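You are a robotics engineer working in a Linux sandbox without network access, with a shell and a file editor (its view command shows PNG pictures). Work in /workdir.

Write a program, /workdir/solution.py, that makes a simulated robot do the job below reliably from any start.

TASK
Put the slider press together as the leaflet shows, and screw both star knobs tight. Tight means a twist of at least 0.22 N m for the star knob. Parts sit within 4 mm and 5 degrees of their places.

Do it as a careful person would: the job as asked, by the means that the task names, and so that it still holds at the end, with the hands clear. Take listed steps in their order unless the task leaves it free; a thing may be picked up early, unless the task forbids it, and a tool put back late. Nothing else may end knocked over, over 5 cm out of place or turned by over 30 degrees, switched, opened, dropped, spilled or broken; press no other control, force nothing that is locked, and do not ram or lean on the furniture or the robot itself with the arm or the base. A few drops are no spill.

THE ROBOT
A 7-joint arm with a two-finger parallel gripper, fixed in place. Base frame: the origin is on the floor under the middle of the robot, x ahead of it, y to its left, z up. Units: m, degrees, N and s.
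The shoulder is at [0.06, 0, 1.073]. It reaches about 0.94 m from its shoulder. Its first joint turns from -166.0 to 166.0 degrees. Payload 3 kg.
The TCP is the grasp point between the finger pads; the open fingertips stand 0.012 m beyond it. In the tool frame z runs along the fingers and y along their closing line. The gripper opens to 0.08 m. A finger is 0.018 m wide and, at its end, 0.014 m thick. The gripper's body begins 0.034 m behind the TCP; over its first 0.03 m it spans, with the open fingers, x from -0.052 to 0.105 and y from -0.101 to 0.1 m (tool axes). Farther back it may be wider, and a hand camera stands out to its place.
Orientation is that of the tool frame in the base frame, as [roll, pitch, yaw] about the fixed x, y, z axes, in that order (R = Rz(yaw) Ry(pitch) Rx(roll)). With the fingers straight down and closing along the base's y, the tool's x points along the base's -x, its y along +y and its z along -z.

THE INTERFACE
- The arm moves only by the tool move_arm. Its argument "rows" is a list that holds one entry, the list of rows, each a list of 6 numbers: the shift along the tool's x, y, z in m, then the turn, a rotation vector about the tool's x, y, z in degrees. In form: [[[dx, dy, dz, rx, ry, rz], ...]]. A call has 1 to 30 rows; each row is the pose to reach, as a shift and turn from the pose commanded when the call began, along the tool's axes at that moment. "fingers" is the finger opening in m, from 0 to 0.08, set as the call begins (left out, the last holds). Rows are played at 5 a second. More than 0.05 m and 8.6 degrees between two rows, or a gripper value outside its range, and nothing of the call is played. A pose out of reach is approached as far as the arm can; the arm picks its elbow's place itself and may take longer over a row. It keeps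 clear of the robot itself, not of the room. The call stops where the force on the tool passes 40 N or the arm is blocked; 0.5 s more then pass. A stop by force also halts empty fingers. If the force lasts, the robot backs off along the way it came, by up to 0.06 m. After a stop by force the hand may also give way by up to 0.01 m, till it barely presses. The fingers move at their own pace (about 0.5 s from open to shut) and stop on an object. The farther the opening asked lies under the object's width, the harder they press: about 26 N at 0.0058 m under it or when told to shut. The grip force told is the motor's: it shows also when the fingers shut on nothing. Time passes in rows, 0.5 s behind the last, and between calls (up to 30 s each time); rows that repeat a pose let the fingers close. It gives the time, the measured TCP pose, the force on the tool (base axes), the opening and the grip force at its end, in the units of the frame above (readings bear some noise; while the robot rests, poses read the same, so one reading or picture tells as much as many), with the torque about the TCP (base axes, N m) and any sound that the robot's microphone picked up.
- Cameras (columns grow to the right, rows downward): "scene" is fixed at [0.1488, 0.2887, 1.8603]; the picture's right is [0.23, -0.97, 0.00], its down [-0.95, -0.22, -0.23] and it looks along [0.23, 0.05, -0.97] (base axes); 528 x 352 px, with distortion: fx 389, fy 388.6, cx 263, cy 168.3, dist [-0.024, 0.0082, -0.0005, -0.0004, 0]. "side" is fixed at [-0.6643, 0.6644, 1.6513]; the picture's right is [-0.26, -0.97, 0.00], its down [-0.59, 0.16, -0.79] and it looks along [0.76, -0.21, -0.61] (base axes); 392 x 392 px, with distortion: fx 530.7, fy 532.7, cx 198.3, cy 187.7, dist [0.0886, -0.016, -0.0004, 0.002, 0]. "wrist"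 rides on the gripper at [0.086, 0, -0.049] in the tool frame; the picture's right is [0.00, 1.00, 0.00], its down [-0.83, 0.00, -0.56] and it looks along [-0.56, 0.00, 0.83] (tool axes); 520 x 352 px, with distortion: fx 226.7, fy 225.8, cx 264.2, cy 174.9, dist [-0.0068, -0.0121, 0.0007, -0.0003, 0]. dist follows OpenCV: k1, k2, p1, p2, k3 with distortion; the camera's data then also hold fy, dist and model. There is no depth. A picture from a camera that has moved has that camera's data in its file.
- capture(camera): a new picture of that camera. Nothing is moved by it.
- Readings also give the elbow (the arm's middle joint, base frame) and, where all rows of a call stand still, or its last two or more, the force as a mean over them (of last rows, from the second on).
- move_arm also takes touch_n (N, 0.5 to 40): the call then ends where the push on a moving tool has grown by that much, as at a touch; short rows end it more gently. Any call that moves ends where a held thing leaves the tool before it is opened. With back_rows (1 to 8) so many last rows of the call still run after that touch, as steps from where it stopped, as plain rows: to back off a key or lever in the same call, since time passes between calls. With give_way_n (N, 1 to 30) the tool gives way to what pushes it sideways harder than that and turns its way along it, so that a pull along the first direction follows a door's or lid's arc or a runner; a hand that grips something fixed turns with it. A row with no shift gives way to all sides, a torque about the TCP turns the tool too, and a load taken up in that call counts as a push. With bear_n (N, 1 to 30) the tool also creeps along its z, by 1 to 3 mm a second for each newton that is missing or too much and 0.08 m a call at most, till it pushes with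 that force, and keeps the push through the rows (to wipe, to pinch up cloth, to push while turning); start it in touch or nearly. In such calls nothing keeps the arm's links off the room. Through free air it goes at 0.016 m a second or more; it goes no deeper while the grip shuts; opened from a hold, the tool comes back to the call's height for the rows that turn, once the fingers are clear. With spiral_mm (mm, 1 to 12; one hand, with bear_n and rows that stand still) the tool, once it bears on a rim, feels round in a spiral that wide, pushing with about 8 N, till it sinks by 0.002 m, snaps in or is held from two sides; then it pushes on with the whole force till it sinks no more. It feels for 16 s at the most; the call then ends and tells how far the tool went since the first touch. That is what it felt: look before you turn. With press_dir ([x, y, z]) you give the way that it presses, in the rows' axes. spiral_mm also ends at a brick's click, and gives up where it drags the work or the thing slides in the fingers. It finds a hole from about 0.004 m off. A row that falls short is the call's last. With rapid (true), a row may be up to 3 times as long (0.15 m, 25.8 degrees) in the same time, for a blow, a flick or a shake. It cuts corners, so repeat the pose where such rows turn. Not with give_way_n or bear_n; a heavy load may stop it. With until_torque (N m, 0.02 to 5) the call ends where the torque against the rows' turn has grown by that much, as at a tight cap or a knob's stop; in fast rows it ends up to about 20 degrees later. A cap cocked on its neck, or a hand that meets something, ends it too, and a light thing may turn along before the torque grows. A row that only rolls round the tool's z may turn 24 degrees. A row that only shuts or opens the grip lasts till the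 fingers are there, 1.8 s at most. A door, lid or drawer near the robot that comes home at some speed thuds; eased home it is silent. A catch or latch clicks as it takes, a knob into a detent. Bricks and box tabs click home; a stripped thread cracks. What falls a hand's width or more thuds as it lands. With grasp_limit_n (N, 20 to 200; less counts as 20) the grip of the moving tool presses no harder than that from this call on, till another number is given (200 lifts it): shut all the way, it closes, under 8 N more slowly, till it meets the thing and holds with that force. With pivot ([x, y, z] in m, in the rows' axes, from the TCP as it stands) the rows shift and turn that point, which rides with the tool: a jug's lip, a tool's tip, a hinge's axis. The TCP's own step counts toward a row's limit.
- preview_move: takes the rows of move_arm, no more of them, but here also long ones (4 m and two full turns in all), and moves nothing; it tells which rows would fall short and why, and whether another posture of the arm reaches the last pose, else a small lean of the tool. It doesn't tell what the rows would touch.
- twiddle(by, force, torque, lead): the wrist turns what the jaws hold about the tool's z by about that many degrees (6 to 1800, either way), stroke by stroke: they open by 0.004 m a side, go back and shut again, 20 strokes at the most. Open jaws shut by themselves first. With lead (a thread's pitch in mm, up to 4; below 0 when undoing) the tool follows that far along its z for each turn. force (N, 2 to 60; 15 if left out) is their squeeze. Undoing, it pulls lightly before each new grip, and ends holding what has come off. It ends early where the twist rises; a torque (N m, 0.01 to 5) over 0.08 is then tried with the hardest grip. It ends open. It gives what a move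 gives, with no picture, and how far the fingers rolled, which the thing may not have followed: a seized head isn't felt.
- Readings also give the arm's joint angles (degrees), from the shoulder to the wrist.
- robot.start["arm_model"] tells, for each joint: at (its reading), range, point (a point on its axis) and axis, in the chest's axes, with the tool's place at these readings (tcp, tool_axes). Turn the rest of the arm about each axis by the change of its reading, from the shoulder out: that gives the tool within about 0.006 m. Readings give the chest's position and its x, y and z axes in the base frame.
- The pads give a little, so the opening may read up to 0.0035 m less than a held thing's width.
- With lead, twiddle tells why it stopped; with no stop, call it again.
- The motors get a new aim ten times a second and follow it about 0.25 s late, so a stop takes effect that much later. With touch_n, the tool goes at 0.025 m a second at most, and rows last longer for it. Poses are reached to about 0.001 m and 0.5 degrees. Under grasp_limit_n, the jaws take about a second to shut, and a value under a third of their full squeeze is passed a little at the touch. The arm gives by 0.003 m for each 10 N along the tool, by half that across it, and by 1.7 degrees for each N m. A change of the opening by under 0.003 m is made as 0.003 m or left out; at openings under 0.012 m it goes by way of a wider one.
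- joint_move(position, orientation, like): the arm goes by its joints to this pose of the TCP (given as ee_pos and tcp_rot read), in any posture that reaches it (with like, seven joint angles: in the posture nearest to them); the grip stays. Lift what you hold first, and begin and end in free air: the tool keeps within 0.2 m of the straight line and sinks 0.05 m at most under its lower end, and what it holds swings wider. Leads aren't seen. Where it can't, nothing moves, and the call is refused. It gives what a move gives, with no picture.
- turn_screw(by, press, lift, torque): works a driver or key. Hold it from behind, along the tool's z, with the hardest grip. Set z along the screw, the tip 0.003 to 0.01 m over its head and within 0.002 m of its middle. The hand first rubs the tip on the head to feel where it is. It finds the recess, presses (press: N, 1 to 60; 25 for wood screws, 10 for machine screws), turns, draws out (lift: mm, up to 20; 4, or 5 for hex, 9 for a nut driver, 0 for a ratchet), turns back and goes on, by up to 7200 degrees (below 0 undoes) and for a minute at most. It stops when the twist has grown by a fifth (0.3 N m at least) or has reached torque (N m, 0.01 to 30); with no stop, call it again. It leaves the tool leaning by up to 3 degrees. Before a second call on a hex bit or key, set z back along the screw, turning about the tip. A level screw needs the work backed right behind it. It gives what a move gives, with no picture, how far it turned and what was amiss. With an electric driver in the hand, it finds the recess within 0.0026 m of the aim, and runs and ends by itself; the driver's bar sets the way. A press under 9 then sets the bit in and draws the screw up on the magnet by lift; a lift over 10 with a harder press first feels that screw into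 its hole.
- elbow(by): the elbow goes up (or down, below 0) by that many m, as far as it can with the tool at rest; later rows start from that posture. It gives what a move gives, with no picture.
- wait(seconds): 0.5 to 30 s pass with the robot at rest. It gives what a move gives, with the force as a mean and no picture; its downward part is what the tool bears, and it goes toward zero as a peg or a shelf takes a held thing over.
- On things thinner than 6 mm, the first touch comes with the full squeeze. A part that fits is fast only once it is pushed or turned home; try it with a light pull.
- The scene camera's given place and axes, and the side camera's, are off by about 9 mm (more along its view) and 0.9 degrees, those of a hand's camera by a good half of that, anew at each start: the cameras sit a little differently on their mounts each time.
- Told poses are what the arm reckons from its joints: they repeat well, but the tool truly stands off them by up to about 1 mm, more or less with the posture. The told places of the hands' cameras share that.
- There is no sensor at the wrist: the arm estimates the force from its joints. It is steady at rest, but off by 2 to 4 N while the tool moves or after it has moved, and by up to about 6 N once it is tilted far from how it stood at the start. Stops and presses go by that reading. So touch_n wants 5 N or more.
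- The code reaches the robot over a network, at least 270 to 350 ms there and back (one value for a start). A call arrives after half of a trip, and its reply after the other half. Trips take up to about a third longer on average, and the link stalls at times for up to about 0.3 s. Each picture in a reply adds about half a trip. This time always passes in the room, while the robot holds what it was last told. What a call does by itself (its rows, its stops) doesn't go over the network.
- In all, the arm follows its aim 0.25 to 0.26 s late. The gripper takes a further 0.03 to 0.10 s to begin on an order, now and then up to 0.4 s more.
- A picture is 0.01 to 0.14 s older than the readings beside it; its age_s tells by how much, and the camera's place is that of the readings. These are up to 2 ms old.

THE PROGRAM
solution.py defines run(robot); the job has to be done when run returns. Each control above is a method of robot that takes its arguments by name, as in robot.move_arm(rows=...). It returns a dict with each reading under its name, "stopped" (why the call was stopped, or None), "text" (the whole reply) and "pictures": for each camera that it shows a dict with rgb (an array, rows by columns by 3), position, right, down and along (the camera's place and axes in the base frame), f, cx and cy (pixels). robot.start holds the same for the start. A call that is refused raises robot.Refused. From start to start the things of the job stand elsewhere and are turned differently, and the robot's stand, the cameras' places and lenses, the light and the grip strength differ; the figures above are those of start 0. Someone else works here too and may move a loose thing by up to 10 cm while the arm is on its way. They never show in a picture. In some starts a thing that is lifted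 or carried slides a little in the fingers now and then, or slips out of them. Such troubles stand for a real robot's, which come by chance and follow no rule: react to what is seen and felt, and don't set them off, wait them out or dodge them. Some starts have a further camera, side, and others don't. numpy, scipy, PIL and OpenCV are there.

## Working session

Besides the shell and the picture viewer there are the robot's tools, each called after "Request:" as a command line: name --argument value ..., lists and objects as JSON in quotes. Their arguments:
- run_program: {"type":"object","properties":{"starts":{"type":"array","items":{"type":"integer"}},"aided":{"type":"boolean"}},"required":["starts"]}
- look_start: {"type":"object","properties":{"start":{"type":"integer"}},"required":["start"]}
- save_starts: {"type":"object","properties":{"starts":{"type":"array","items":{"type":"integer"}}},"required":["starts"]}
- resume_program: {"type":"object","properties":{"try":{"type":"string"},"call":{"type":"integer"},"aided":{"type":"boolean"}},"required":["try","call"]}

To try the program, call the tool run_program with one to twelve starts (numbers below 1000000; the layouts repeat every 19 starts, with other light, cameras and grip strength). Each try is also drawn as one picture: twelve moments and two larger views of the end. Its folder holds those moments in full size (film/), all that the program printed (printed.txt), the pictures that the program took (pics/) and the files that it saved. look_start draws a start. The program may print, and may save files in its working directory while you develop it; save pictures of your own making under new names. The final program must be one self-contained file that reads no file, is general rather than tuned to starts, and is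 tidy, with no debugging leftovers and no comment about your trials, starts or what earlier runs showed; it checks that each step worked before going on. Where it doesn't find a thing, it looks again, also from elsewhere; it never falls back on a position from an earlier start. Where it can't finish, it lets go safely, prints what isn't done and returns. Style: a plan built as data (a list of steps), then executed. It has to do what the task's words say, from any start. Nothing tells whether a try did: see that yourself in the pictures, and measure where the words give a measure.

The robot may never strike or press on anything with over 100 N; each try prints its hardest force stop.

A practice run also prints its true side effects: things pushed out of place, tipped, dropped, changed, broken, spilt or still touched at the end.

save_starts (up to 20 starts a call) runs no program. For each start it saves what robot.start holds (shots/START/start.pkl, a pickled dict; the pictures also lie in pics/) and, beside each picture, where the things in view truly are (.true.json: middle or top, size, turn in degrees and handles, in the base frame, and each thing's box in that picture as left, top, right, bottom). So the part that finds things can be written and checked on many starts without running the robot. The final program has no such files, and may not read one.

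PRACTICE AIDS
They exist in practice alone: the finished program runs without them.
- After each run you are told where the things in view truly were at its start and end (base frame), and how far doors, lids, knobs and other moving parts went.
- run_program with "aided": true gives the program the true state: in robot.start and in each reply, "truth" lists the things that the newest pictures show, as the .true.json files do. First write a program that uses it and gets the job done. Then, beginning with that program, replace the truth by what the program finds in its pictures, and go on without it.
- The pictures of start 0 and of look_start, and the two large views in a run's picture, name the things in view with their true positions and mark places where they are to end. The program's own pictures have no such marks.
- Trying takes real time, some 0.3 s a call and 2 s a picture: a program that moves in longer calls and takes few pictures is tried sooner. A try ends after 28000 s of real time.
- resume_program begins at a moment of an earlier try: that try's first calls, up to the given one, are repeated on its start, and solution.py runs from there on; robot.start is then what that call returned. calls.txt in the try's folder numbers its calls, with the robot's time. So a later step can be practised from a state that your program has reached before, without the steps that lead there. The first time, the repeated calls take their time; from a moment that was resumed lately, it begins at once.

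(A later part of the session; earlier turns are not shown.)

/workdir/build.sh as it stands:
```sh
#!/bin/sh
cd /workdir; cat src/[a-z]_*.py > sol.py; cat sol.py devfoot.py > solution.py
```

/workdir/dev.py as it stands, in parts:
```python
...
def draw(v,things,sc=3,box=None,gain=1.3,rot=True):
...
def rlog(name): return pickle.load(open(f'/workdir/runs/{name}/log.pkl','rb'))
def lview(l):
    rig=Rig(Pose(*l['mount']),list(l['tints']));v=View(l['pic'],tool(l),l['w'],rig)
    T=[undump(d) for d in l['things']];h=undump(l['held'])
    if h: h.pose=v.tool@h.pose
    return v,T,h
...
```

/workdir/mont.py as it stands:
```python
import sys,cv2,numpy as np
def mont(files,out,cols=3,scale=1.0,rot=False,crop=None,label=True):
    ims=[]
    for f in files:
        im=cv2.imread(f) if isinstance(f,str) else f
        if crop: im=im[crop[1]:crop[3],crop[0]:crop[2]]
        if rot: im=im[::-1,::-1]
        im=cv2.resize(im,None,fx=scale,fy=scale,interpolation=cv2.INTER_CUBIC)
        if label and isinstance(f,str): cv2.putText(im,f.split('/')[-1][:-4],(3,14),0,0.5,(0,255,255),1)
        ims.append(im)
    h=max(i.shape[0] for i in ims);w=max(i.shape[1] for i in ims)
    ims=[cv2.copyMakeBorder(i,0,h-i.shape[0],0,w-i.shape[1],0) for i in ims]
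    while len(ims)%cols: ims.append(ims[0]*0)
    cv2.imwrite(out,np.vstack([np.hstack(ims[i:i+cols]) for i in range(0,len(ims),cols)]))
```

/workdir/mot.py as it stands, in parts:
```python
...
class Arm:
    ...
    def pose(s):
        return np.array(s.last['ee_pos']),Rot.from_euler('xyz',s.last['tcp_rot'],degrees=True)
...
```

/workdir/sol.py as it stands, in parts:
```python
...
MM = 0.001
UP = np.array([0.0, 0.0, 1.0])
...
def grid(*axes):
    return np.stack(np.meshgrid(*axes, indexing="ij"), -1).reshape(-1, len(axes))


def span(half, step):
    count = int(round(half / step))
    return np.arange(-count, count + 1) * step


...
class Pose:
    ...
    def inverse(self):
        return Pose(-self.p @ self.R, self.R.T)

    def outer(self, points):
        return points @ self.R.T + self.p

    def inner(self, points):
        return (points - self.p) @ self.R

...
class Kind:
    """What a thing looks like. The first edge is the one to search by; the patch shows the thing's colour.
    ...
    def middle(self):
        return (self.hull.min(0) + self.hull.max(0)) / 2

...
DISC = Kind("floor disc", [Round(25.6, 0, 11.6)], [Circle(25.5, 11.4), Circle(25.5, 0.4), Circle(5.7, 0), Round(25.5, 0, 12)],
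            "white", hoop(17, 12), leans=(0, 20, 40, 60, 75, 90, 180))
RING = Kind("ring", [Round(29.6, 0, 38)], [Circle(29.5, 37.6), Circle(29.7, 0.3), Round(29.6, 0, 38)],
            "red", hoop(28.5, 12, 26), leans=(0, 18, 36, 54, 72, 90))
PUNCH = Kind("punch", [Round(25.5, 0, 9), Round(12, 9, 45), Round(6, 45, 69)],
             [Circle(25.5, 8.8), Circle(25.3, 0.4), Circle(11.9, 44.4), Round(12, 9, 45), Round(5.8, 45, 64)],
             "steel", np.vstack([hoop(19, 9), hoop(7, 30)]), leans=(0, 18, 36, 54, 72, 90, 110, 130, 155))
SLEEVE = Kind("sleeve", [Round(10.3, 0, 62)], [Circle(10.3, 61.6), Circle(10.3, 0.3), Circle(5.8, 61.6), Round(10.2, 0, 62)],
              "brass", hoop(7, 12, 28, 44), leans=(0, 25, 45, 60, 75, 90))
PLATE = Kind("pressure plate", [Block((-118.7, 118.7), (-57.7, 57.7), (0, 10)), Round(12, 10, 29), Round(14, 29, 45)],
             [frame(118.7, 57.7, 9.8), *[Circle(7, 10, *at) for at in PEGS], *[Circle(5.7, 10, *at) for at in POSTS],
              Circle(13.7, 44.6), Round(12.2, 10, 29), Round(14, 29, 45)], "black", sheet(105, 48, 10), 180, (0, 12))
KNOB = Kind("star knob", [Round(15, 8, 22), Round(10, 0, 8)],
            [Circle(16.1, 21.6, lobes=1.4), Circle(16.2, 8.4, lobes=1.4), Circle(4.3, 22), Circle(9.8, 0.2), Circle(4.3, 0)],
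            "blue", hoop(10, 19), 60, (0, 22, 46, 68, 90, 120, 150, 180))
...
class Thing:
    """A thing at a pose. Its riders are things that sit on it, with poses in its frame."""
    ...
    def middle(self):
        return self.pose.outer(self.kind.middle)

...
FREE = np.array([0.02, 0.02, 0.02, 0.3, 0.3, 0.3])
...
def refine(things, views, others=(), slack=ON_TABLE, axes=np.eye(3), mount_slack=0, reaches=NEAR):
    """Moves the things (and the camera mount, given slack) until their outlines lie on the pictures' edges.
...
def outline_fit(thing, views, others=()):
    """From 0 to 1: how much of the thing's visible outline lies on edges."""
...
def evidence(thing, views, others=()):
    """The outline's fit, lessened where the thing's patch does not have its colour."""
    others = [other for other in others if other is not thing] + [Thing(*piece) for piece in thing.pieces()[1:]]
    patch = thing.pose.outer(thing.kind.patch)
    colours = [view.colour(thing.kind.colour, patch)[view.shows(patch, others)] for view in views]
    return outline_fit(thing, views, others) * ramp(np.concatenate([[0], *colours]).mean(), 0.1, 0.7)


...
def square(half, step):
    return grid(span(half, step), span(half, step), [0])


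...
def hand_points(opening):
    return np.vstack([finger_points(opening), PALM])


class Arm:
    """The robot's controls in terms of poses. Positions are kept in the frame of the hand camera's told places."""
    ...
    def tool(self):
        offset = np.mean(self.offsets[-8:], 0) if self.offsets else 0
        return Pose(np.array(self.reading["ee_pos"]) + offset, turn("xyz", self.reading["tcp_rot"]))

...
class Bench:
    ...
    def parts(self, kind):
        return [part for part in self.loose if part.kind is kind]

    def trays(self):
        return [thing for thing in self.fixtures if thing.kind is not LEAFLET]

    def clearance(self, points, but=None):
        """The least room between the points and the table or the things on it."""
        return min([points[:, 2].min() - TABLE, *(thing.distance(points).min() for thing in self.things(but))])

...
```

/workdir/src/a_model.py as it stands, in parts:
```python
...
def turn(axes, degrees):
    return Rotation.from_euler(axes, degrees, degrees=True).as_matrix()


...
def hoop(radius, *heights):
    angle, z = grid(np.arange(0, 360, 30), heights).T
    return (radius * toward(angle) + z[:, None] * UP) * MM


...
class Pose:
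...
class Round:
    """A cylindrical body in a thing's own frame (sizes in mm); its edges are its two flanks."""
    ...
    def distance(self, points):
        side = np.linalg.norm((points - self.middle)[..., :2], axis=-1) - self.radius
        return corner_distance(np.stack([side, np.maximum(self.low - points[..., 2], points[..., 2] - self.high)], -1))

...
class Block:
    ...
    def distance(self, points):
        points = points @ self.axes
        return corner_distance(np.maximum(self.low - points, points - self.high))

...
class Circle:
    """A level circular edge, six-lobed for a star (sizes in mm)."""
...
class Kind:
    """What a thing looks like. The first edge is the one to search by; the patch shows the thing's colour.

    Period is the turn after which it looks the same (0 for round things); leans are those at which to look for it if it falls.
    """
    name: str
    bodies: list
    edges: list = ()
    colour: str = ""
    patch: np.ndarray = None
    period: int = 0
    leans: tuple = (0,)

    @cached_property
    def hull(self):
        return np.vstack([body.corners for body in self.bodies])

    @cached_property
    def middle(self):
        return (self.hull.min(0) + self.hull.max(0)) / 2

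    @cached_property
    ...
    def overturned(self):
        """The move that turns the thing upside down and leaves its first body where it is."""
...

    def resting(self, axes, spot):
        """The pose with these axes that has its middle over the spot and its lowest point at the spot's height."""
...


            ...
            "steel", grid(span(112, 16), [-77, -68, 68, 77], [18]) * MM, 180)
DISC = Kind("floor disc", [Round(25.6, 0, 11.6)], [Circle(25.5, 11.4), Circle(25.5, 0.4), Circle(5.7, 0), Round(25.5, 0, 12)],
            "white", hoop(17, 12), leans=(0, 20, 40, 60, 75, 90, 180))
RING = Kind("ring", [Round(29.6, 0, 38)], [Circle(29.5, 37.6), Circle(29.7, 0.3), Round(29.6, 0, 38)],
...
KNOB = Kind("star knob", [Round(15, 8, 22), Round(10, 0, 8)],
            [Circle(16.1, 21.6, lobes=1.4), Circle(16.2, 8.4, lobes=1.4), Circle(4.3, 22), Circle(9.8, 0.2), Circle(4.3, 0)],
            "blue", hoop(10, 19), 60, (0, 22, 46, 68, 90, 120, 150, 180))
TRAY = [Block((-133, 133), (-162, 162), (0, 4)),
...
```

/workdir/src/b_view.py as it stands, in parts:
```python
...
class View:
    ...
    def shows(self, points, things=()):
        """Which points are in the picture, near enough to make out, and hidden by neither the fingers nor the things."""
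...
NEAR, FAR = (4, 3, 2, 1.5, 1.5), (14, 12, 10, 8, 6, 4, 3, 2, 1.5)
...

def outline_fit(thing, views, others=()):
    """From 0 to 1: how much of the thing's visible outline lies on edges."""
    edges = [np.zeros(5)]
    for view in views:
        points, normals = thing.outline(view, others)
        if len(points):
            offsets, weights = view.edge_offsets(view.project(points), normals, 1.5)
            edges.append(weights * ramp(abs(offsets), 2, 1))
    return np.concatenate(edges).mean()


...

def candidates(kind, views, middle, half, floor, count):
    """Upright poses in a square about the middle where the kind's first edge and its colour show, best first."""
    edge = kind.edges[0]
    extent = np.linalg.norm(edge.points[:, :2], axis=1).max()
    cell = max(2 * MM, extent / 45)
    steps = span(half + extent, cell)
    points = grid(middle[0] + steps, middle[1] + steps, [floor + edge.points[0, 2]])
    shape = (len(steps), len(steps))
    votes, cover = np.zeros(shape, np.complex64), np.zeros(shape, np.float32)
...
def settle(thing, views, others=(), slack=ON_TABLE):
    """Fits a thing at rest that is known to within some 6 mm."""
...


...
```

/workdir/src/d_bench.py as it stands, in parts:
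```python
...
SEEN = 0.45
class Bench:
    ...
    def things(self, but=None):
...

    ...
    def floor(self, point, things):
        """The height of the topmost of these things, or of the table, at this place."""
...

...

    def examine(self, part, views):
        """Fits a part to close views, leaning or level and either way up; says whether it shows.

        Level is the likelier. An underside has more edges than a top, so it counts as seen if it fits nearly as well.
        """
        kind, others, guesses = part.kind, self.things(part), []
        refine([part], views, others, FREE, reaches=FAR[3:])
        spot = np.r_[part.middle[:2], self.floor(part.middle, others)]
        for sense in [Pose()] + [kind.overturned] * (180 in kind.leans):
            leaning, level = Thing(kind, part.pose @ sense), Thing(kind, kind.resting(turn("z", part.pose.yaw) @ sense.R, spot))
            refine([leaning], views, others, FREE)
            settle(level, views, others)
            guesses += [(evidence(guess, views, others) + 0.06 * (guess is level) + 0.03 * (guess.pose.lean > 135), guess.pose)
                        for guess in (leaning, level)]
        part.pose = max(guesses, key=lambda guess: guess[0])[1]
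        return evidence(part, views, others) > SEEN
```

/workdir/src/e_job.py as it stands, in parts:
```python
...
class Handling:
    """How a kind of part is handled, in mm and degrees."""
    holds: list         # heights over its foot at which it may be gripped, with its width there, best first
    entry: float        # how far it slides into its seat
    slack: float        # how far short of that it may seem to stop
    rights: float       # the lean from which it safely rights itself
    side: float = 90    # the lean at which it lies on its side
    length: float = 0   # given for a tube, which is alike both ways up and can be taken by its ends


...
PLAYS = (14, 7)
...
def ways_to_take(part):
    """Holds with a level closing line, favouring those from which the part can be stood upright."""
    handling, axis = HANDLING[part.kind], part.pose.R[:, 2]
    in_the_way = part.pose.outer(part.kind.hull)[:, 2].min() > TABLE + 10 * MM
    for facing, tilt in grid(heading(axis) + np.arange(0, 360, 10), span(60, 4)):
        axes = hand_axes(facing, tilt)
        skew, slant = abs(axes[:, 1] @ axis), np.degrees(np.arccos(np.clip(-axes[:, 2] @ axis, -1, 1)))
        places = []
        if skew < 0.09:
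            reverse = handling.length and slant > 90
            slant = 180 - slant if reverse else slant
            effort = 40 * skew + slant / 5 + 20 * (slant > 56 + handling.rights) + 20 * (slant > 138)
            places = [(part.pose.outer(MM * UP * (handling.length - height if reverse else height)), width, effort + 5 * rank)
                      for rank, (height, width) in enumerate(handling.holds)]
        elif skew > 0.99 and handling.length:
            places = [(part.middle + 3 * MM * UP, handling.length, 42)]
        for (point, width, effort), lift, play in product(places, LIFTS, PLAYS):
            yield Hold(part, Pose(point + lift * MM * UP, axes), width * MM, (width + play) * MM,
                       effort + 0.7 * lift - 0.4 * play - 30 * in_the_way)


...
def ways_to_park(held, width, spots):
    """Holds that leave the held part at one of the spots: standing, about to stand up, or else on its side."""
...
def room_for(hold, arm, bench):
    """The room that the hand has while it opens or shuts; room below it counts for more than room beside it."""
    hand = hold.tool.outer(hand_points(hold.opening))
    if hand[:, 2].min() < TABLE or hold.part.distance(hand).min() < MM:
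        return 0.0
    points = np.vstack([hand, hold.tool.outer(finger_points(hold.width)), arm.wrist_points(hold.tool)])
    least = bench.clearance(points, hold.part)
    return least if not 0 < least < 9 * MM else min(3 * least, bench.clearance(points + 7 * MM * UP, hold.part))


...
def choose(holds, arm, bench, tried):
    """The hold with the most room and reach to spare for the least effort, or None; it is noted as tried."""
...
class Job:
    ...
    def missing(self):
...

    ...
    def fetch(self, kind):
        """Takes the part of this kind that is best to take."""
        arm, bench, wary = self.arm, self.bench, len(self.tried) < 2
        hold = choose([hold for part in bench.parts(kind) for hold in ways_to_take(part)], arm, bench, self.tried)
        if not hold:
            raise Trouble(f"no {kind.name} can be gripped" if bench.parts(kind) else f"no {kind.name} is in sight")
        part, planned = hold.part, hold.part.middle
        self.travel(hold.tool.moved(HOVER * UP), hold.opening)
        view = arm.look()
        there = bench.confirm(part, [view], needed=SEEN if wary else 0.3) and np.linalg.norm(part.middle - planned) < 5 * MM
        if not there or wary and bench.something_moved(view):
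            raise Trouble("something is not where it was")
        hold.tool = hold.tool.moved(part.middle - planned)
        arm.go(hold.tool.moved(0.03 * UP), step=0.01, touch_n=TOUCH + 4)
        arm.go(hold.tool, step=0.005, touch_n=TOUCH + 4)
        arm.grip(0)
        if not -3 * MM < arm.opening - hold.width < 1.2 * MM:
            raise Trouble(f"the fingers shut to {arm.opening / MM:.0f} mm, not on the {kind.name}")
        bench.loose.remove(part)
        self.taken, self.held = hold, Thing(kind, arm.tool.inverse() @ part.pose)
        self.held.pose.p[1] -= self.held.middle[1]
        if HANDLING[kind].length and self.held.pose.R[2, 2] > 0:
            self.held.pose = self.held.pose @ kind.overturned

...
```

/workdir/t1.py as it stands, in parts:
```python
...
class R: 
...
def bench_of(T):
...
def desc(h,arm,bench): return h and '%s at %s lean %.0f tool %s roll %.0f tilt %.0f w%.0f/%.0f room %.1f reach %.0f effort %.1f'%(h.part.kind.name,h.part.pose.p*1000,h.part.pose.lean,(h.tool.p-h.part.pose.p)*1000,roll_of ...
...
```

Request:
run_program --starts '[39,40,44,48]' --aided true

```text
start 39: the program ran to its end; ended at 1238 s after 474 calls; force stops 0; side effects: none; picture: runs/029_start39/film.png
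truly, at the start (base frame, m): press base middle [0.391, 0.46, 0.793], turned 92.0 degrees; floor disc middle [0.018, 0.665, 0.75], turned -50.0 degrees; mould ring middle [0.039, 0.788, 0.759], turned 114.0 degrees; patty punch middle [0.309, 0.694, 0.778], turned -45.0 degrees; floor disc middle [0.178, 0.577, 0.75], turned -49.0 degrees; mould ring middle [0.237, 0.622, 0.763], turned -45.0 degrees; patty punch middle [0.538, 0.295, 0.778], turned -45.0 degrees; floor disc middle [0.178, 0.68, 0.75], turned -45.0 degrees; mould ring middle [0.192, 0.819, 0.763], turned 4.0 degrees; patty punch middle [0.597, 0.236, 0.778], turned -45.0 degrees; floor disc middle [0.082, 0.587, 0.75], turned -123.0 degrees; mould ring middle [0.25, 0.752, 0.763], turned -45.0 degrees; patty punch middle [0.641, 0.027, 0.774], turned 59.0 degrees; pressure plate middle [0.677, 0.316, 0.767], turned -45.0 degrees; spacer sleeve middle [0.633, 0.177, 0.775], turned -50.0 degrees; spacer sleeve middle [0.7, 0.175, 0.775], turned -50.0 degrees
truly, at the end (base frame, m): press base middle [0.391, 0.46, 0.793], turned 92.0 degrees; floor disc middle [0.346, 0.503, 0.764], turned -166.0 degrees; mould ring middle [0.432, 0.505, 0.777], turned 87.0 degrees; patty punch middle [0.369, 0.557, 0.773], turned 110.0 degrees; floor disc middle [0.349, 0.415, 0.764], turned -88.0 degrees; mould ring middle [0.435, 0.417, 0.777], turned -35.0 degrees; patty punch middle [0.434, 0.418, 0.804], turned -80.0 degrees; floor disc middle [0.435, 0.418, 0.764], turned -41.0 degrees; mould ring middle [0.346, 0.502, 0.777], turned -110.0 degrees; patty punch middle [0.433, 0.505, 0.804], turned -10.0 degrees; floor disc middle [0.432, 0.506, 0.764], turned -89.0 degrees; mould ring middle [0.349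, 0.415, 0.777], turned -142.0 degrees; patty punch middle [0.35, 0.415, 0.804], turned 126.0 degrees; pressure plate middle [0.677, 0.316, 0.767], turned -45.0 degrees; spacer sleeve middle [0.633, 0.177, 0.775], turned -50.0 degrees; spacer sleeve middle [0.7, 0.175, 0.775], turned -50.0 degrees
seat floor disc, attempt 1: the fingers shut to 0 mm, not on the floor disc
seat floor disc, attempt 1: the held thing left the tool
seat ring, attempt 1: the held thing left the tool
seat ring, attempt 2: the fingers shut to 7 mm, not on the ring
seat punch, attempt 1: the held thing left the tool
seat punch, attempt 1: no punch can be gripped
seat punch, attempt 2: no punch can be gripped
seat punch, attempt 3: no punch can be gripped
seat punch, attempt 4: no punch can be gripped
seat punch, attempt 5: no punch can be gripped
seat punch, attempt 6: no punch can be gripped
seat punch, attempt 7: no punch can be gripped
seat punch, attempt 8: no punch can be gripped
not done: seat the punch at (-44, -43, 30)
not done: seat the sleeve at (103.5, 0, 18)
not done: seat the sleeve at (-103.5, 0, 18)
not done: seat the pressure plate at (0, 0, 80)
not done: seat the star knob at (103.5, 0, 98)
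not done: screw the star knob at (103.5, 0, 90)
not done: seat the star knob at (-103.5, 0, 98)
not done: screw the star knob at (-103.5, 0, 90)

start 40: the program ran to its end; ended at 948 s after 326 calls; force stops 0; side effects: none; picture: runs/029_start40/film.png
truly, at the start (base frame, m): press base middle [0.389, 0.363, 0.793], turned -113.0 degrees; floor disc middle [0.031, 0.577, 0.75], turned 164.0 degrees; mould ring middle [0.148, 0.461, 0.763], turned 1.0 degrees; patty punch middle [0.309, 0.623, 0.778], turned -45.0 degrees; floor disc middle [0.163, 0.584, 0.75], turned 137.0 degrees; mould ring middle [0.237, 0.551, 0.763], turned -45.0 degrees; patty punch middle [0.538, 0.224, 0.778], turned -45.0 degrees; floor disc middle [-0.037, 0.629, 0.746], turned 133.0 degrees; mould ring middle [0.192, 0.74, 0.763], turned -45.0 degrees; patty punch middle [0.643, 0.114, 0.778], turned 139.0 degrees; floor disc middle [0.112, 0.689, 0.75], turned -112.0 degrees; mould ring middle [0.25, 0.682, 0.763], turned -45.0 degrees; patty punch middle [0.651, -0.037, 0.774], turned 161.0 degrees; pressure plate middle [0.677, 0.245, 0.767], turned -45.0 degrees; spacer sleeve middle [0.494, 0.085, 0.775], turned 109.0 degrees; spacer sleeve middle [0.712, 0.022, 0.771], turned -145.0 degrees
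truly, at the end (base frame, m): press base middle [0.389, 0.363, 0.793], turned -113.0 degrees; floor disc middle [0.103, 0.584, 0.75], turned -64.0 degrees; mould ring middle [0.148, 0.461, 0.763], turned 1.0 degrees; patty punch middle [0.309, 0.623, 0.778], turned -45.0 degrees; floor disc middle [0.41, 0.305, 0.764], turned 115.0 degrees; mould ring middle [0.237, 0.551, 0.763], turned -45.0 degrees; patty punch middle [0.538, 0.224, 0.778], turned -45.0 degrees; floor disc middle [0.331, 0.339, 0.764], turned 68.0 degrees; mould ring middle [0.192, 0.74, 0.763], turned -45.0 degrees; patty punch middle [0.643, 0.114, 0.778], turned 139.0 degrees; floor disc middle [0.445, 0.387, 0.764], turned 165.0 degrees; mould ring middle [0.25, 0.682, 0.763], turned -45.0 degrees; patty punch middle [0.651, -0.037, 0.774], turned 161.0 degrees; pressure plate middle [0.677, 0.245, 0.767], turned -45.0 degrees; spacer sleeve middle [0.494, 0.085, 0.775], turned 109.0 degrees; spacer sleeve middle [0.712, 0.022, 0.771], turned -145.0 degrees
seat floor disc, attempt 1: the held thing left the tool
seat floor disc, attempt 2: there is no room to seat the floor disc as it is held
seat floor disc, attempt 3: there is no room to seat the floor disc as it is held
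seat floor disc, attempt 4: there is no room to seat the floor disc as it is held
seat floor disc, attempt 5: there is no room to seat the floor disc as it is held
seat floor disc, attempt 6: there is no room to seat the floor disc as it is held
seat floor disc, attempt 7: there is no room to seat the floor disc as it is held
seat floor disc, attempt 8: there is no room to seat the floor disc as it is held
not done: seat the floor disc at (-44, -43, 18)
not done: seat the ring at (44, 43, 18)
not done: seat the ring at (44, -43, 18)
not done: seat the ring at (-44, 43, 18)
not done: seat the ring at (-44, -43, 18)
not done: seat the punch at (44, 43, 30)
not done: seat the punch at (44, -43, 30)
not done: seat the punch at (-44, 43, 30)
not done: seat the punch at (-44, -43, 30)
not done: seat the sleeve at (103.5, 0, 18)
not done: seat the sleeve at (-103.5, 0, 18)
not done: seat the pressure plate at (0, 0, 80)
not done: seat the star knob at (103.5, 0, 98)
not done: screw the star knob at (103.5, 0, 90)
not done: seat the star knob at (-103.5, 0, 98)
not done: screw the star knob at (-103.5, 0, 90)

start 44: the program ran to its end; ended at 1566 s after 573 calls; force stops 0; side effects: none; picture: runs/029_start44/film.png
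truly, at the start (base frame, m): press base middle [0.52, 0.43, 0.793], turned -115.0 degrees; floor disc middle [0.123, 0.64, 0.75], turned -45.0 degrees; mould ring middle [0.168, 0.708, 0.763], turned -154.0 degrees; patty punch middle [0.385, 0.668, 0.778], turned -45.0 degrees; floor disc middle [0.241, 0.523, 0.75], turned -45.0 degrees; mould ring middle [0.313, 0.596, 0.763], turned -45.0 degrees; patty punch middle [0.644, 0.26, 0.778], turned -45.0 degrees; floor disc middle [0.254, 0.654, 0.75], turned -45.0 degrees; mould ring middle [0.267, 0.785, 0.763], turned -45.0 degrees; patty punch middle [0.571, 0.186, 0.778], turned 26.0 degrees; floor disc middle [0.182, 0.582, 0.75], turned -45.0 degrees; mould ring middle [0.326, 0.727, 0.763], turned -45.0 degrees; patty punch middle [0.762, 0.142, 0.778], turned -45.0 degrees; pressure plate middle [0.783, 0.281, 0.767], turned -45.0 degrees; spacer sleeve middle [0.743, -0.009, 0.771], turned -54.0 degrees; spacer sleeve middle [0.699, 0.029, 0.775], turned -56.0 degrees
truly, at the end (base frame, m): press base middle [0.519, 0.43, 0.793], turned -115.0 degrees; floor disc middle [0.54, 0.371, 0.764], turned -159.0 degrees; mould ring middle [0.463, 0.409, 0.777], turned 114.0 degrees; patty punch middle [0.5, 0.489, 0.804], turned -20.0 degrees; floor disc middle [0.463, 0.409, 0.764], turned -80.0 degrees; mould ring middle [0.579, 0.451, 0.777], turned -53.0 degrees; patty punch middle [0.578, 0.451, 0.804], turned -25.0 degrees; floor disc middle [0.578, 0.451, 0.764], turned -26.0 degrees; mould ring middle [0.501, 0.489, 0.777], turned -116.0 degrees; patty punch middle [0.539, 0.371, 0.804], turned 64.0 degrees; floor disc middle [0.5, 0.488, 0.764], turned -115.0 degrees; mould ring middle [0.54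, 0.37, 0.777], turned -61.0 degrees; patty punch middle [0.462, 0.409, 0.804], turned -17.0 degrees; pressure plate middle [0.52, 0.429, 0.843], turned 65.0 degrees; spacer sleeve middle [0.564, 0.524, 0.789], turned -49.0 degrees; spacer sleeve middle [0.475, 0.336, 0.789], turned -33.0 degrees
seat floor disc, attempt 1: the held thing left the tool
seat floor disc, attempt 2: the fingers shut to 0 mm, not on the floor disc
seat ring, attempt 1: the held thing left the tool
seat punch, attempt 1: the held thing left the tool
seat sleeve, attempt 1: the held thing left the tool
seat star knob, attempt 1: the held thing left the tool
seat star knob, attempt 2: stopped in row 5: the held thing left the tool; the commanded pose is now the measured one

start 48: the program ran to its end; ended at 1122 s after 435 calls; force stops 0; side effects: none; picture: runs/029_start48/film.png
truly, at the start (base frame, m): press base middle [0.547, 0.332, 0.793], turned 123.0 degrees; floor disc middle [0.224, 0.561, 0.75], turned -45.0 degrees; mould ring middle [0.23, 0.686, 0.759], turned -172.0 degrees; patty punch middle [0.486, 0.588, 0.778], turned -45.0 degrees; floor disc middle [0.342, 0.443, 0.75], turned -45.0 degrees; mould ring middle [0.282, 0.504, 0.763], turned 137.0 degrees; patty punch middle [0.699, 0.182, 0.778], turned -43.0 degrees; floor disc middle [0.306, 0.623, 0.75], turned 147.0 degrees; mould ring middle [0.404, 0.68, 0.763], turned 140.0 degrees; patty punch middle [0.795, -0.093, 0.774], turned -42.0 degrees; floor disc middle [0.148, 0.612, 0.746], turned -150.0 degrees; mould ring middle [0.407, 0.527, 0.763], turned 154.0 degrees; patty punch middle [0.842, -0.04, 0.774], turned 42.0 degrees; pressure plate middle [0.837, 0.209, 0.767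], turned -43.0 degrees; spacer sleeve middle [0.709, 0.072, 0.775], turned 109.0 degrees; spacer sleeve middle [0.874, 0.019, 0.771], turned -99.0 degrees
truly, at the end (base frame, m): press base middle [0.547, 0.332, 0.793], turned 123.0 degrees; floor disc middle [0.608, 0.319, 0.764], turned -13.0 degrees; mould ring middle [0.559, 0.395, 0.777], turned -160.0 degrees; patty punch middle [0.559, 0.395, 0.804], turned -86.0 degrees; floor disc middle [0.559, 0.394, 0.764], turned -107.0 degrees; mould ring middle [0.536, 0.272, 0.777], turned 71.0 degrees; patty punch middle [0.583, 0.358, 0.773], turned -57.0 degrees; floor disc middle [0.488, 0.345, 0.764], turned -38.0 degrees; mould ring middle [0.609, 0.319, 0.777], turned 101.0 degrees; patty punch middle [0.609, 0.32, 0.804], turned -10.0 degrees; floor disc middle [0.535, 0.272, 0.764], turned 124.0 degrees; mould ring middle [0.488, 0.345, 0.777], turned -162.0 degrees; patty punch middle [0.537, 0.272, 0.804], turned 47.0 degrees; pressure plate middle [0.837, 0.209, 0.767], turned -43.0 degrees; spacer sleeve middle [0.709, 0.072, 0.775], turned 109.0 degrees; spacer sleeve middle [0.874, 0.019, 0.771], turned -99.0 degrees
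seat floor disc, attempt 1: the held thing left the tool
seat ring, attempt 1: the fingers shut to 0 mm, not on the ring
seat ring, attempt 1: the held thing left the tool
seat punch, attempt 1: the held thing left the tool
seat punch, attempt 2: no punch can be gripped
seat punch, attempt 3: no punch can be gripped
seat punch, attempt 4: no punch can be gripped
seat punch, attempt 5: no punch can be gripped
seat punch, attempt 6: no punch can be gripped
seat punch, attempt 7: no punch can be gripped
seat punch, attempt 8: no punch can be gripped
not done: seat the punch at (-44, -43, 30)
not done: seat the sleeve at (103.5, 0, 18)
not done: seat the sleeve at (-103.5, 0, 18)
not done: seat the pressure plate at (0, 0, 80)
not done: seat the star knob at (103.5, 0, 98)
not done: screw the star knob at (103.5, 0, 90)
not done: seat the star knob at (-103.5, 0, 98)
not done: screw the star knob at (-103.5, 0, 90)
```

```bash
cd /workdir; for s in 39 48 40; do echo == $s; grep -nE "DROP|examine|scan" runs/029_start$s/trace.txt | tail -5 | cut -c1-150; done; grep choose runs/029_start40/trace.txt | tail -15 | cut -c1-170; python - <<'E'
from dev import *
ims=[]
for r,c in (('029_start39',[.369,.557,.773]),('029_start48',[.583,.358,.773]),('029_start40',[.103,.584,.75])):
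    L=[l for l in rlog(r) if 'inspect' in l['tag'] and np.linalg.norm(np.array(l['ee'])[:2]-c[:2])<.08][-3:]
    ims.append(np.hstack([draw(lview(l)[0],[],2,(np.array(c),80),gain=1.3) for l in L]))
cv2.imwrite('v/a.png',np.vstack(ims))
E
```

```text
== 39
339:   examine punch True d [0.5, -0.1, -0.8] at [312.4, 703.0, 778.5] ev 0.74 truth-est [-1.4, 0.0, -0.5] tilt 0/0.0
369:   examine ring True d [0.2, 0.3, 0.0] at [209.6, 623.6, 763.0] ev 0.81 truth-est [-1.6, 0.4, 0.0] tilt 0/0.0
408:!!! DROP punch [410.0, 525.3, 907.2]
431:   scan punch 89 273s [([370.0, 557.0, 773.0], 109), ([452.0, 505.0, 773.0], 113), ([415.0, 401.0, 839.0], 36), ([493.0, 652.0, 781.0], 55)]
439:   examine punch True d [-0.3, -0.6, 0.1] at [370.2, 556.8, 773.3] ev 0.65 truth-est [-1.2, 0.2, -0.3] tilt 110/110.5
== 48
324:   scan ring 89 44s [([464.0, 356.0, 784.0], 15)]
332:   examine ring True d [-0.2, 0.2, 0.2] at [463.5, 355.8, 784.7] ev 0.89 truth-est [-1.5, -0.8, -0.7] tilt 15/15.4
454:!!! DROP punch [553.0, 313.1, 905.7]
477:   scan punch 89 271s [([584.0, 358.0, 774.0], 112), ([559.0, 444.0, 754.0], 117), ([534.0, 330.0, 792.0], 76), ([480.0, 357.0, 798.0], 53)]
485:   examine punch True d [-0.1, -0.2, 0.2] at [584.1, 358.3, 773.9] ev 0.69 truth-est [-1.1, -0.3, -0.9] tilt 110/111.4
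== 40
297:   scan floor disc 89 34s [([101.0, 583.0, 770.0], 90), ([-46.0, 541.0, 773.0], 87)]
305:   examine floor disc True d [-0.1, -0.1, 0.7] at [100.9, 582.5, 771.1] ev 0.77 truth-est [0.1, 0.5, -1.1] tilt 90/90.4
344:   examine floor disc True d [0.5, -0.6, 0.0] at [103.3, 584.5, 749.8] ev 0.82 truth-est [-0.3, -0.5, 0.2] tilt 180/180.0
382:   scan floor disc 89 38s [([149.0, 581.0, 770.0], 89), ([-11.0, 562.0, 761.0], 90), ([8.0, 559.0, 757.0], 89)]
390:   examine floor disc True d [0.5, -0.2, 0.2] at [149.7, 580.8, 770.3] ev 0.73 truth-est [0.3, 0.2, -1.3] tilt 90/90.9
   choose n=13392 3.0s floor disc at [128.0, 610.0, 756.0] lean 180 tool [0.0, 0.0, 3.5] roll 48 tilt 48 w51/65 room 1.1 reach 53 effort 52.4
   choose n=36 0.0s None
   choose n=360 0.2s floor disc at [149.0, 629.0, 770.0] lean 96 tool [-2.8, -2.9, 0.7] roll -37 tilt 36 w50/59 room 14.4 reach 230 effort 24.0
   choose n=13392 1.9s floor disc at [173.0, 652.0, 756.0] lean 180 tool [0.0, 0.0, 3.5] roll 94 tilt 48 w51/65 room 1.1 reach 116 effort 52.4
   choose n=36 0.0s None
   choose n=360 0.2s floor disc at [99.0, 581.0, 770.0] lean 96 tool [-3.3, -1.9, 0.8] roll -56 tilt 36 w51/60 room 10.0 reach 258 effort 24.0
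   choose n=744 0.1s floor disc at [106.0, 585.0, 771.0] lean 90 tool [-10.4, -6.0, 2.4] roll 123 tilt 40 w51/65 room 10.5 reach 260 effort 6.2
   choose n=36 0.0s None
   choose n=1320 0.5s floor disc at [103.0, 582.0, 754.0] lean 24 tool [0.5, 2.0, 11.9] roll -11 tilt 26 w51/60 room 10.4 reach 274 effort 6.0
   choose n=13392 2.8s floor disc at [103.0, 585.0, 756.0] lean 180 tool [0.0, 0.0, 3.5] roll 22 tilt 48 w51/65 room 1.1 reach 40 effort 52.4
   choose n=36 0.0s None
   choose n=360 0.3s floor disc at [147.0, 584.0, 771.0] lean 96 tool [-3.7, 0.0, 0.6] roll -82 tilt 36 w51/60 room 9.8 reach 206 effort 24.0
   choose n=744 0.1s floor disc at [156.0, 581.0, 770.0] lean 91 tool [-12.0, -0.4, 2.3] roll 100 tilt 60 w51/65 room 9.8 reach 192 effort 2.3
   choose n=36 0.2s None
   choose n=1560 1.0s floor disc at [105.0, 582.0, 752.0] lean 18 tool [-0.2, 0.7, 12.0] roll 19 tilt 13 w50/59 room 12.8 reach 247 effort 4.5
```

View /workdir/v/a.png

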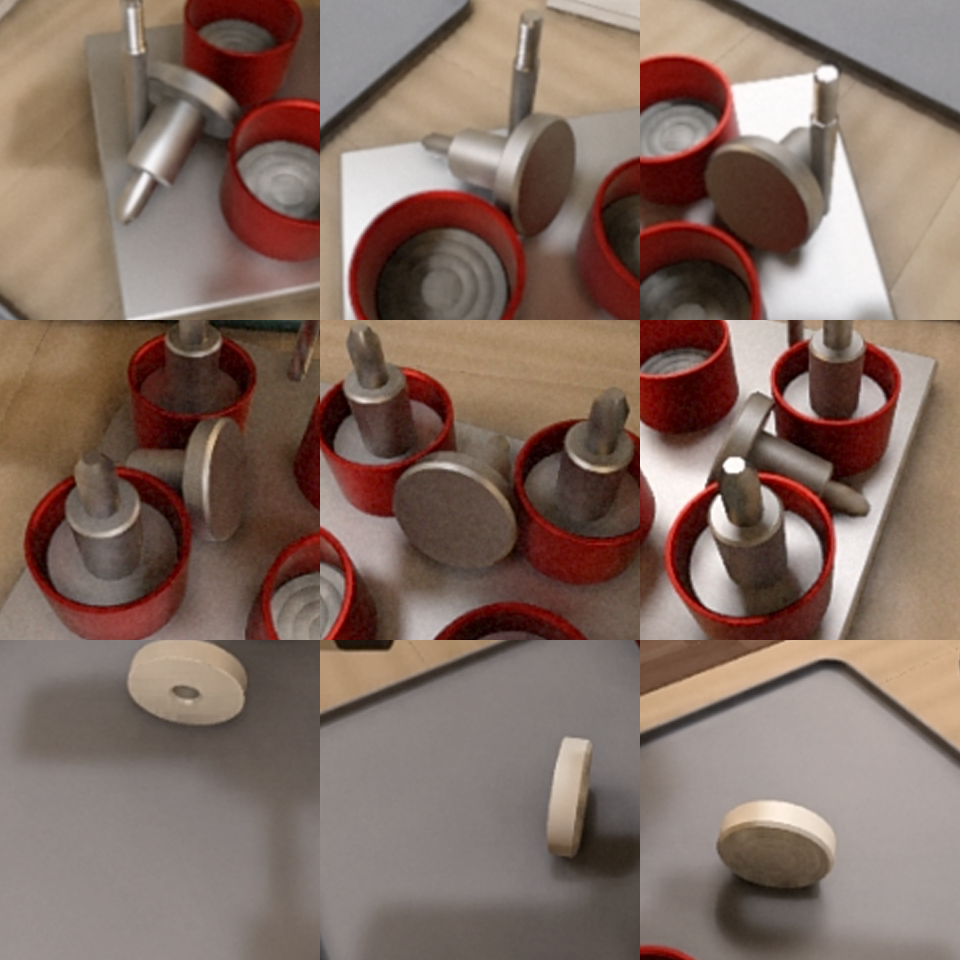

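```bash
cd /workdir; mkdir -p old/src5; cp src/* old/src5/; python - <<'E'
def edit(p,*pairs):
    s=open(p).read()
    for a,b in pairs:
        assert s.count(a)==1,(s.count(a),a)
        s=s.replace(a,b)
    open(p,'w').write(s)
s=open('src/e_job.py').read()
i,j=s.index("    side: float = 90 "),s.index("HOVER = ")
s=s[:i]+'''    faces: tuple = ()   # where to pinch it along its axis when it lies: height over its foot, distance from its axis, width
    side: float = 90    # the lean at which it lies on its side
    length: float = 0   # given for a tube, which is alike both ways up


HANDLING = {DISC: Handling([(12, 51), (6, 51)], 6, 2.5, 45, (6, 17, 12)),
            RING: Handling([(32.5, 59), (19, 59)], 12, 6, 30, (19, 22, 38), length=38),
            PUNCH: Handling([(39.5, 24), (26, 24), (5, 51), (56, 12)], 26, 8, 42, (4.5, 23, 9), side=111),
            SLEEVE: Handling([(56.5, 20), (45, 20), (31, 20)], 89, 8, 8, (31, 3, 62), length=62),
            PLATE: Handling([(34.5, 28)], 27, 3.5, 3),
            KNOB: Handling([(15.5, 35)], 9, 5, 24)}

ATTEMPTS = 12
'''+s[j:]
open('src/e_job.py','w').write(s)
edit('src/e_job.py',
('''        elif skew > 0.99 and handling.length:
            places = [(part.middle + 3 * MM * UP, handling.length, 42)]
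''','''        elif handling.faces and skew > max(0.9, 0.995 * np.hypot(*axis[:2])):
            height, radius, width = handling.faces
            places = [(part.pose.outer(height * MM * UP) + radius * MM * (UP - axis[2] * axis) / skew, width, 60)]
'''),
("        self.held.pose.p[1] -= self.held.middle[1]\n","        self.held.pose.p[1] = hold.tool.inner(part.pose.p)[1]\n"))
E
./build.sh; cat > t7.py <<'E'
from t1 import *
for r in ('029_start39','029_start48'):
    l=rlog(r)[-1];v,T,h=lview(l);b=bench_of(T);arm=Arm(R(1));tried=[]
    P=[p for p in b.parts(PUNCH) if p.pose.lean>50]
    for k in range(3):
        t=time.time();h=choose([h for p in P for h in ways_to_take(p)],arm,b,tried);print(r,'%.0fs'%(time.time()-t),desc(h,arm,b))
    if h:
        b.loose.remove(h.part);held=Thing(PUNCH,h.tool.inverse()@h.part.pose)
        spots=[s for tray in b.trays() for s in tray.pose.outer(grid(span(0.07, 0.035), span(0.105, 0.035), [4 * MM])) if b.clearance(s+square(PUNCH.size+.018,.005)+.006*UP)>.003]
        print('  park',desc(choose(ways_to_park(held,h.width,spots),arm,b,[]),arm,b))
L=rlog('029_start40');I=[l for l in L if 'search/inspect' in l['tag']]
for k in range(0,len(I),3):
    ls=I[k:k+3];nxt=[l for l in L if l['n']>ls[-1]['n']][0];T=lview(nxt)[1];V=[lview(l)[0] for l in ls]
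    for p in [t for t in T if t.kind is DISC and 60<t.pose.lean<120]:
        o=[t for t in T if t is not p];f=Thing(DISC,p.pose@DISC.overturned);refine([f],V,o,FREE)
        H=lambda t:outline_fit(Thing(Kind('',DISC.bodies,[DISC.edges[2]]),t.pose),V,o)
        print(ls[0]['n'],p.pose.R[:,2],'ev %.2f other %.2f'%(evidence(p,V,o),evidence(f,V,o)),'fit %.2f %.2f'%(outline_fit(p,V,o),outline_fit(f,V,o)),'hole %.2f %.2f'%(H(p),H(f)))
E
python t7.py; grep -E "touch short" runs/029_start40/trace.txt | tail -7 | cut -c1-60
```

```text
029_start39 2s punch at [394.88 536.09 785.4 ] lean 111 tool [-40.93  32.79 -10.13] roll 79 tilt 56 w12/26 room 6.5 reach 87 effort -3.0
029_start39 2s punch at [394.88 536.09 785.4 ] lean 111 tool [-40.93  32.79 -10.13] roll 79 tilt 56 w12/26 room 6.5 reach 87 effort -3.0
029_start39 2s punch at [394.88 536.09 785.4 ] lean 111 tool [-40.93  32.79 -10.13] roll 79 tilt 56 w12/26 room 6.5 reach 87 effort -3.0
  park None
029_start48 5s punch at [558.35 340.07 786.47] lean 111 tool [10.37  7.16 22.26] roll 90 tilt 0 w9/23 room 8.2 reach 188 effort 26.1
029_start48 5s punch at [558.35 340.07 786.47] lean 111 tool [10.37  7.16 22.26] roll 90 tilt 0 w9/23 room 8.2 reach 188 effort 26.1
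029_start48 6s punch at [558.35 340.07 786.47] lean 111 tool [10.37  7.16 22.26] roll 90 tilt 0 w9/23 room 8.2 reach 188 effort 26.1
  park None
138 [-0.27  0.96 -0.  ] ev 0.51 other 0.45 fit 0.71 0.75 hole 0.47 0.76
238 [-0.87 -0.5  -0.01] ev 0.77 other 0.51 fit 0.77 0.76 hole 0.14 0.36
308 [-1.   -0.03 -0.02] ev 0.73 other 0.22 fit 0.73 0.75 hole 0.26 0.35
   touch short -0.6 lateral before [-0.0, -0.6] after [0.3, 
   touch short 0.5 lateral before [-0.4, 0.4] after [-0.8, -
   touch short 1.3 lateral before [0.1, 0.3] after [-0.4, 0.
   touch short 23.0 lateral before [-0.5, 0.0] after [-0.5, 
   touch short 2.6 lateral before [-0.3, 0.7] after [0.3, 0.
   touch short 1.6 lateral before [-0.2, 0.3] after [-0.3, 0
   touch short 0.5 lateral before [0.2, 0.6] after [-0.8, 0.
```

```bash
cd /workdir; python - <<'E'
def edit(p,*pairs):
    s=open(p).read()
    for a,b in pairs:
        assert s.count(a)==1,(s.count(a),a)
        s=s.replace(a,b)
    open(p,'w').write(s)
edit('src/e_job.py',("(56, 12)]","(59, 12)]"),
("hold.part.distance(hand).min() < MM:","hold.part.distance(hold.tool.outer(hand_points(hold.width + max(PLAYS) * MM))).min() < MM:"))
edit('src/a_model.py',
("""Circle(5.7, 0), Round(25.5, 0, 12)],
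            "white", hoop(17, 12), leans=(0, 20, 40, 60, 75, 90, 180))""","""Round(25.5, 0, 12)],
            "white", hoop(17, 6), leans=(0, 20, 40, 60, 75, 90), underside=[Circle(5.7, 0)])"""),
(""", Circle(9.8, 0.2), Circle(4.3, 0)],
            "blue", hoop(10, 19), 60, (0, 22, 46, 68, 90, 120, 150, 180))""","""],
            "blue", hoop(10, 15), 60, (0, 22, 46, 68, 90, 120, 150, 180), underside=[Circle(9.8, 0.2), Circle(4.3, 0)])"""),
("    leans: tuple = (0,)\n","    leans: tuple = (0,)\n    underside: list = ()\n"),
("""leans are those at which to look for it if it falls.
""","""leans are those at which to look for it if it falls;
    underside has the edges by which to tell that it has overturned.
"""))
s=open('src/d_bench.py').read()
i=s.index("    def examine(")
s=s[:i]+'''    def examine(self, part, views):
        """Fits a part to close views, leaning or (likelier) level, and either way up; says whether it shows."""
        kind, others, guesses = part.kind, self.things(part), []
        refine([part], views, others, FREE, reaches=FAR[3:])
        spot = np.r_[part.middle[:2], self.floor(part.middle, others)]
        for sense in [Pose()] + [kind.overturned] * bool(kind.underside):
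            leaning, level = Thing(kind, part.pose @ sense), Thing(kind, kind.resting(turn("z", part.pose.yaw) @ sense.R, spot))
            refine([leaning], views, others, FREE)
            settle(level, views, others)
            guesses += [(evidence(guess, views, others) + 0.06 * (guess is level) + 0.3 * underside_shows(guess, views, others), guess.pose)
                        for guess in (leaning, level)]
        part.pose = max(guesses, key=lambda guess: guess[0])[1]
        return evidence(part, views, others) > SEEN
'''
open('src/d_bench.py','w').write(s)
edit('src/b_view.py',
('''def outline_fit(thing, views, others=()):
    """From 0 to 1: how much of the thing's visible outline lies on edges."""
    edges = [np.zeros(5)]
''','''def outline_fit(thing, views, others=(), prior=0.0):
    """From 0 to 1: how much of the thing's visible outline lies on edges; near the prior where little is visible."""
    edges = [np.full(5, prior)]
'''),
('''def candidates(''','''def underside_shows(part, views, others):
    """Above zero if the edges of the part's underside are where its pose has them, below if they are in sight but missing."""
    marks = Thing(Kind("underside", part.kind.bodies, part.kind.underside), part.pose)
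    return outline_fit(marks, views, others, prior=0.4) - 0.4 if part.kind.underside else 0.0


def candidates('''))
E
./build.sh; cat > t3.py <<'E'
from t1 import *
for r in sys.argv[1:]:
    L=rlog(r);tr=open(f'runs/{r}/trace.txt').read().split('\n');n=0
    for line in tr:
        if line.startswith('#'): n=int(line[1:].split()[0])
        if line.startswith('   examine') and ('disc' in line or 'knob' in line) and 'True' in line:
            kind=DISC if 'disc' in line else KNOB
            c=np.array(eval(line.split(' at ')[1].split(' ev')[0]))/1000
            ls=[l for l in L if l['n']<=n][-3:];V=[lview(l)[0] for l in ls];nx=[l for l in L if l['n']>n]
            T=lview(nx[0] if nx else ls[-1])[1];b=bench_of(T)
            P=[t for t in b.loose if np.linalg.norm(t.middle-c)<.012]
            if not P: continue
            p=P[0];old=p.pose.R[:,2].copy();ok=b.examine(p,V);o=b.things(p)
            f=Thing(kind,p.pose@kind.overturned);refine([f],V,o,FREE)
            print(r[:3],r[9:],n,kind.name[-4:],ok,'lean %.0f same %d ev %.2f/%.2f under %.2f/%.2f'%(p.pose.lean,old@p.pose.R[:,2]>0,evidence(p,V,o),evidence(f,V,o),underside_shows(p,V,o),underside_shows(f,V,o)),line.split('tilt')[-1] if 'tilt' in line else '')
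E
python t3.py 024_start23 024_start30 024_start31 023_start26 026_start24 027_start33 027_start34 027_start36 029_start39 029_start40 029_start44 029_start48; sed -i '/^L=rlog/,$d' t7.py; python t7.py | awk 'NR%4==1||NR%4==0'
```

```text
024 23 69 disc True lean 0 same 1 ev 0.79/0.83 under 0.00/-0.14  0/0.0
024 23 472 knob True lean 0 same 1 ev 0.85/0.82 under 0.00/-0.16 
024 30 83 disc True lean 0 same 1 ev 0.92/0.93 under 0.00/-0.13  0/0.0
024 30 533 knob True lean 40 same 1 ev 0.78/0.74 under -0.16/-0.15 
024 31 69 disc True lean 0 same 1 ev 0.79/0.84 under 0.00/-0.20  0/1.6
024 31 113 disc True lean 0 same 1 ev 0.77/0.81 under 0.00/-0.22  0/0.0
024 31 495 knob True lean 180 same 0 ev 0.81/0.74 under 0.41/0.23 
024 31 519 knob True lean 180 same 0 ev 0.82/0.76 under 0.43/0.24 
023 26 66 disc True lean 0 same 1 ev 0.80/0.81 under 0.00/-0.13  0/0.0
026 24 67 knob True lean 90 same 0 ev 0.71/0.63 under 0.27/-0.10 
026 24 97 knob True lean 180 same 1 ev 0.83/0.75 under 0.44/0.00 
026 24 127 knob True lean 180 same 1 ev 0.84/0.75 under 0.40/0.00 
026 24 165 knob True lean 89 same 1 ev 0.70/0.67 under 0.21/-0.11 
027 33 103 disc True lean 0 same 1 ev 0.76/0.78 under 0.00/-0.03  0/0.0
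027 34 67 disc True lean 0 same 1 ev 0.80/0.80 under 0.00/-0.18  0/0.0
027 36 80 disc True lean 0 same 1 ev 0.81/0.84 under 0.00/-0.06  0/0.0
029 39 66 disc True lean 0 same 1 ev 0.79/0.80 under 0.00/-0.14  0/0.0
029 39 133 disc True lean 0 same 1 ev 0.81/0.79 under 0.00/-0.10  0/0.0
029 40 105 disc True lean 168 same 1 ev 0.90/0.89 under 0.33/0.00  167/168.5
029 40 142 disc True lean 90 same 0 ev 0.58/0.59 under 0.45/0.11  90/90.2
029 40 172 disc True lean 180 same 1 ev 0.81/0.83 under 0.47/0.00  180/180.0
029 40 202 disc True lean 180 same 1 ev 0.81/0.83 under 0.41/0.00  180/180.0
029 40 242 disc True lean 90 same 0 ev 0.69/0.70 under 0.00/-0.18  90/90.4
029 40 274 disc True lean 180 same 1 ev 0.79/0.84 under 0.46/0.00  180/180.0
029 40 312 disc True lean 91 same 1 ev 0.77/0.74 under -0.09/-0.04  90/90.9
029 44 52 disc True lean 17 same 1 ev 0.86/0.86 under 0.00/-0.20  18/17.1
029 44 78 disc True lean 0 same 1 ev 0.80/0.81 under 0.00/-0.22  0/0.0
029 44 461 knob True lean 0 same 1 ev 0.79/0.77 under 0.00/-0.14 
029 44 515 knob True lean 90 same 1 ev 0.72/0.72 under 0.08/-0.18 
029 48 52 disc True lean 18 same 1 ev 0.89/0.88 under 0.00/-0.04  20/18.2
029_start39 2s punch at [394.88 536.09 785.4 ] lean 111 tool [-43.12  34.55 -11.18] roll 78 tilt 56 w12/26 room 6.1 reach 86 effort -3.0
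  park punch at [134.57 679.36 746.66] lean 6 tool [ 2.14 -2.14 56.29] roll 51 tilt 49 w12/21 room 14.6 reach 183 effort 1.5
029_start48 5s punch at [558.35 340.07 786.47] lean 111 tool [10.37  7.16 22.26] roll 90 tilt 0 w9/23 room 8.2 reach 188 effort 26.1
  park punch at [274.98 573.44 774.81] lean 111 tool [12.6  -0.   22.26] roll 22 tilt 0 w9/18 room 30.0 reach 186 effort 27.9
```

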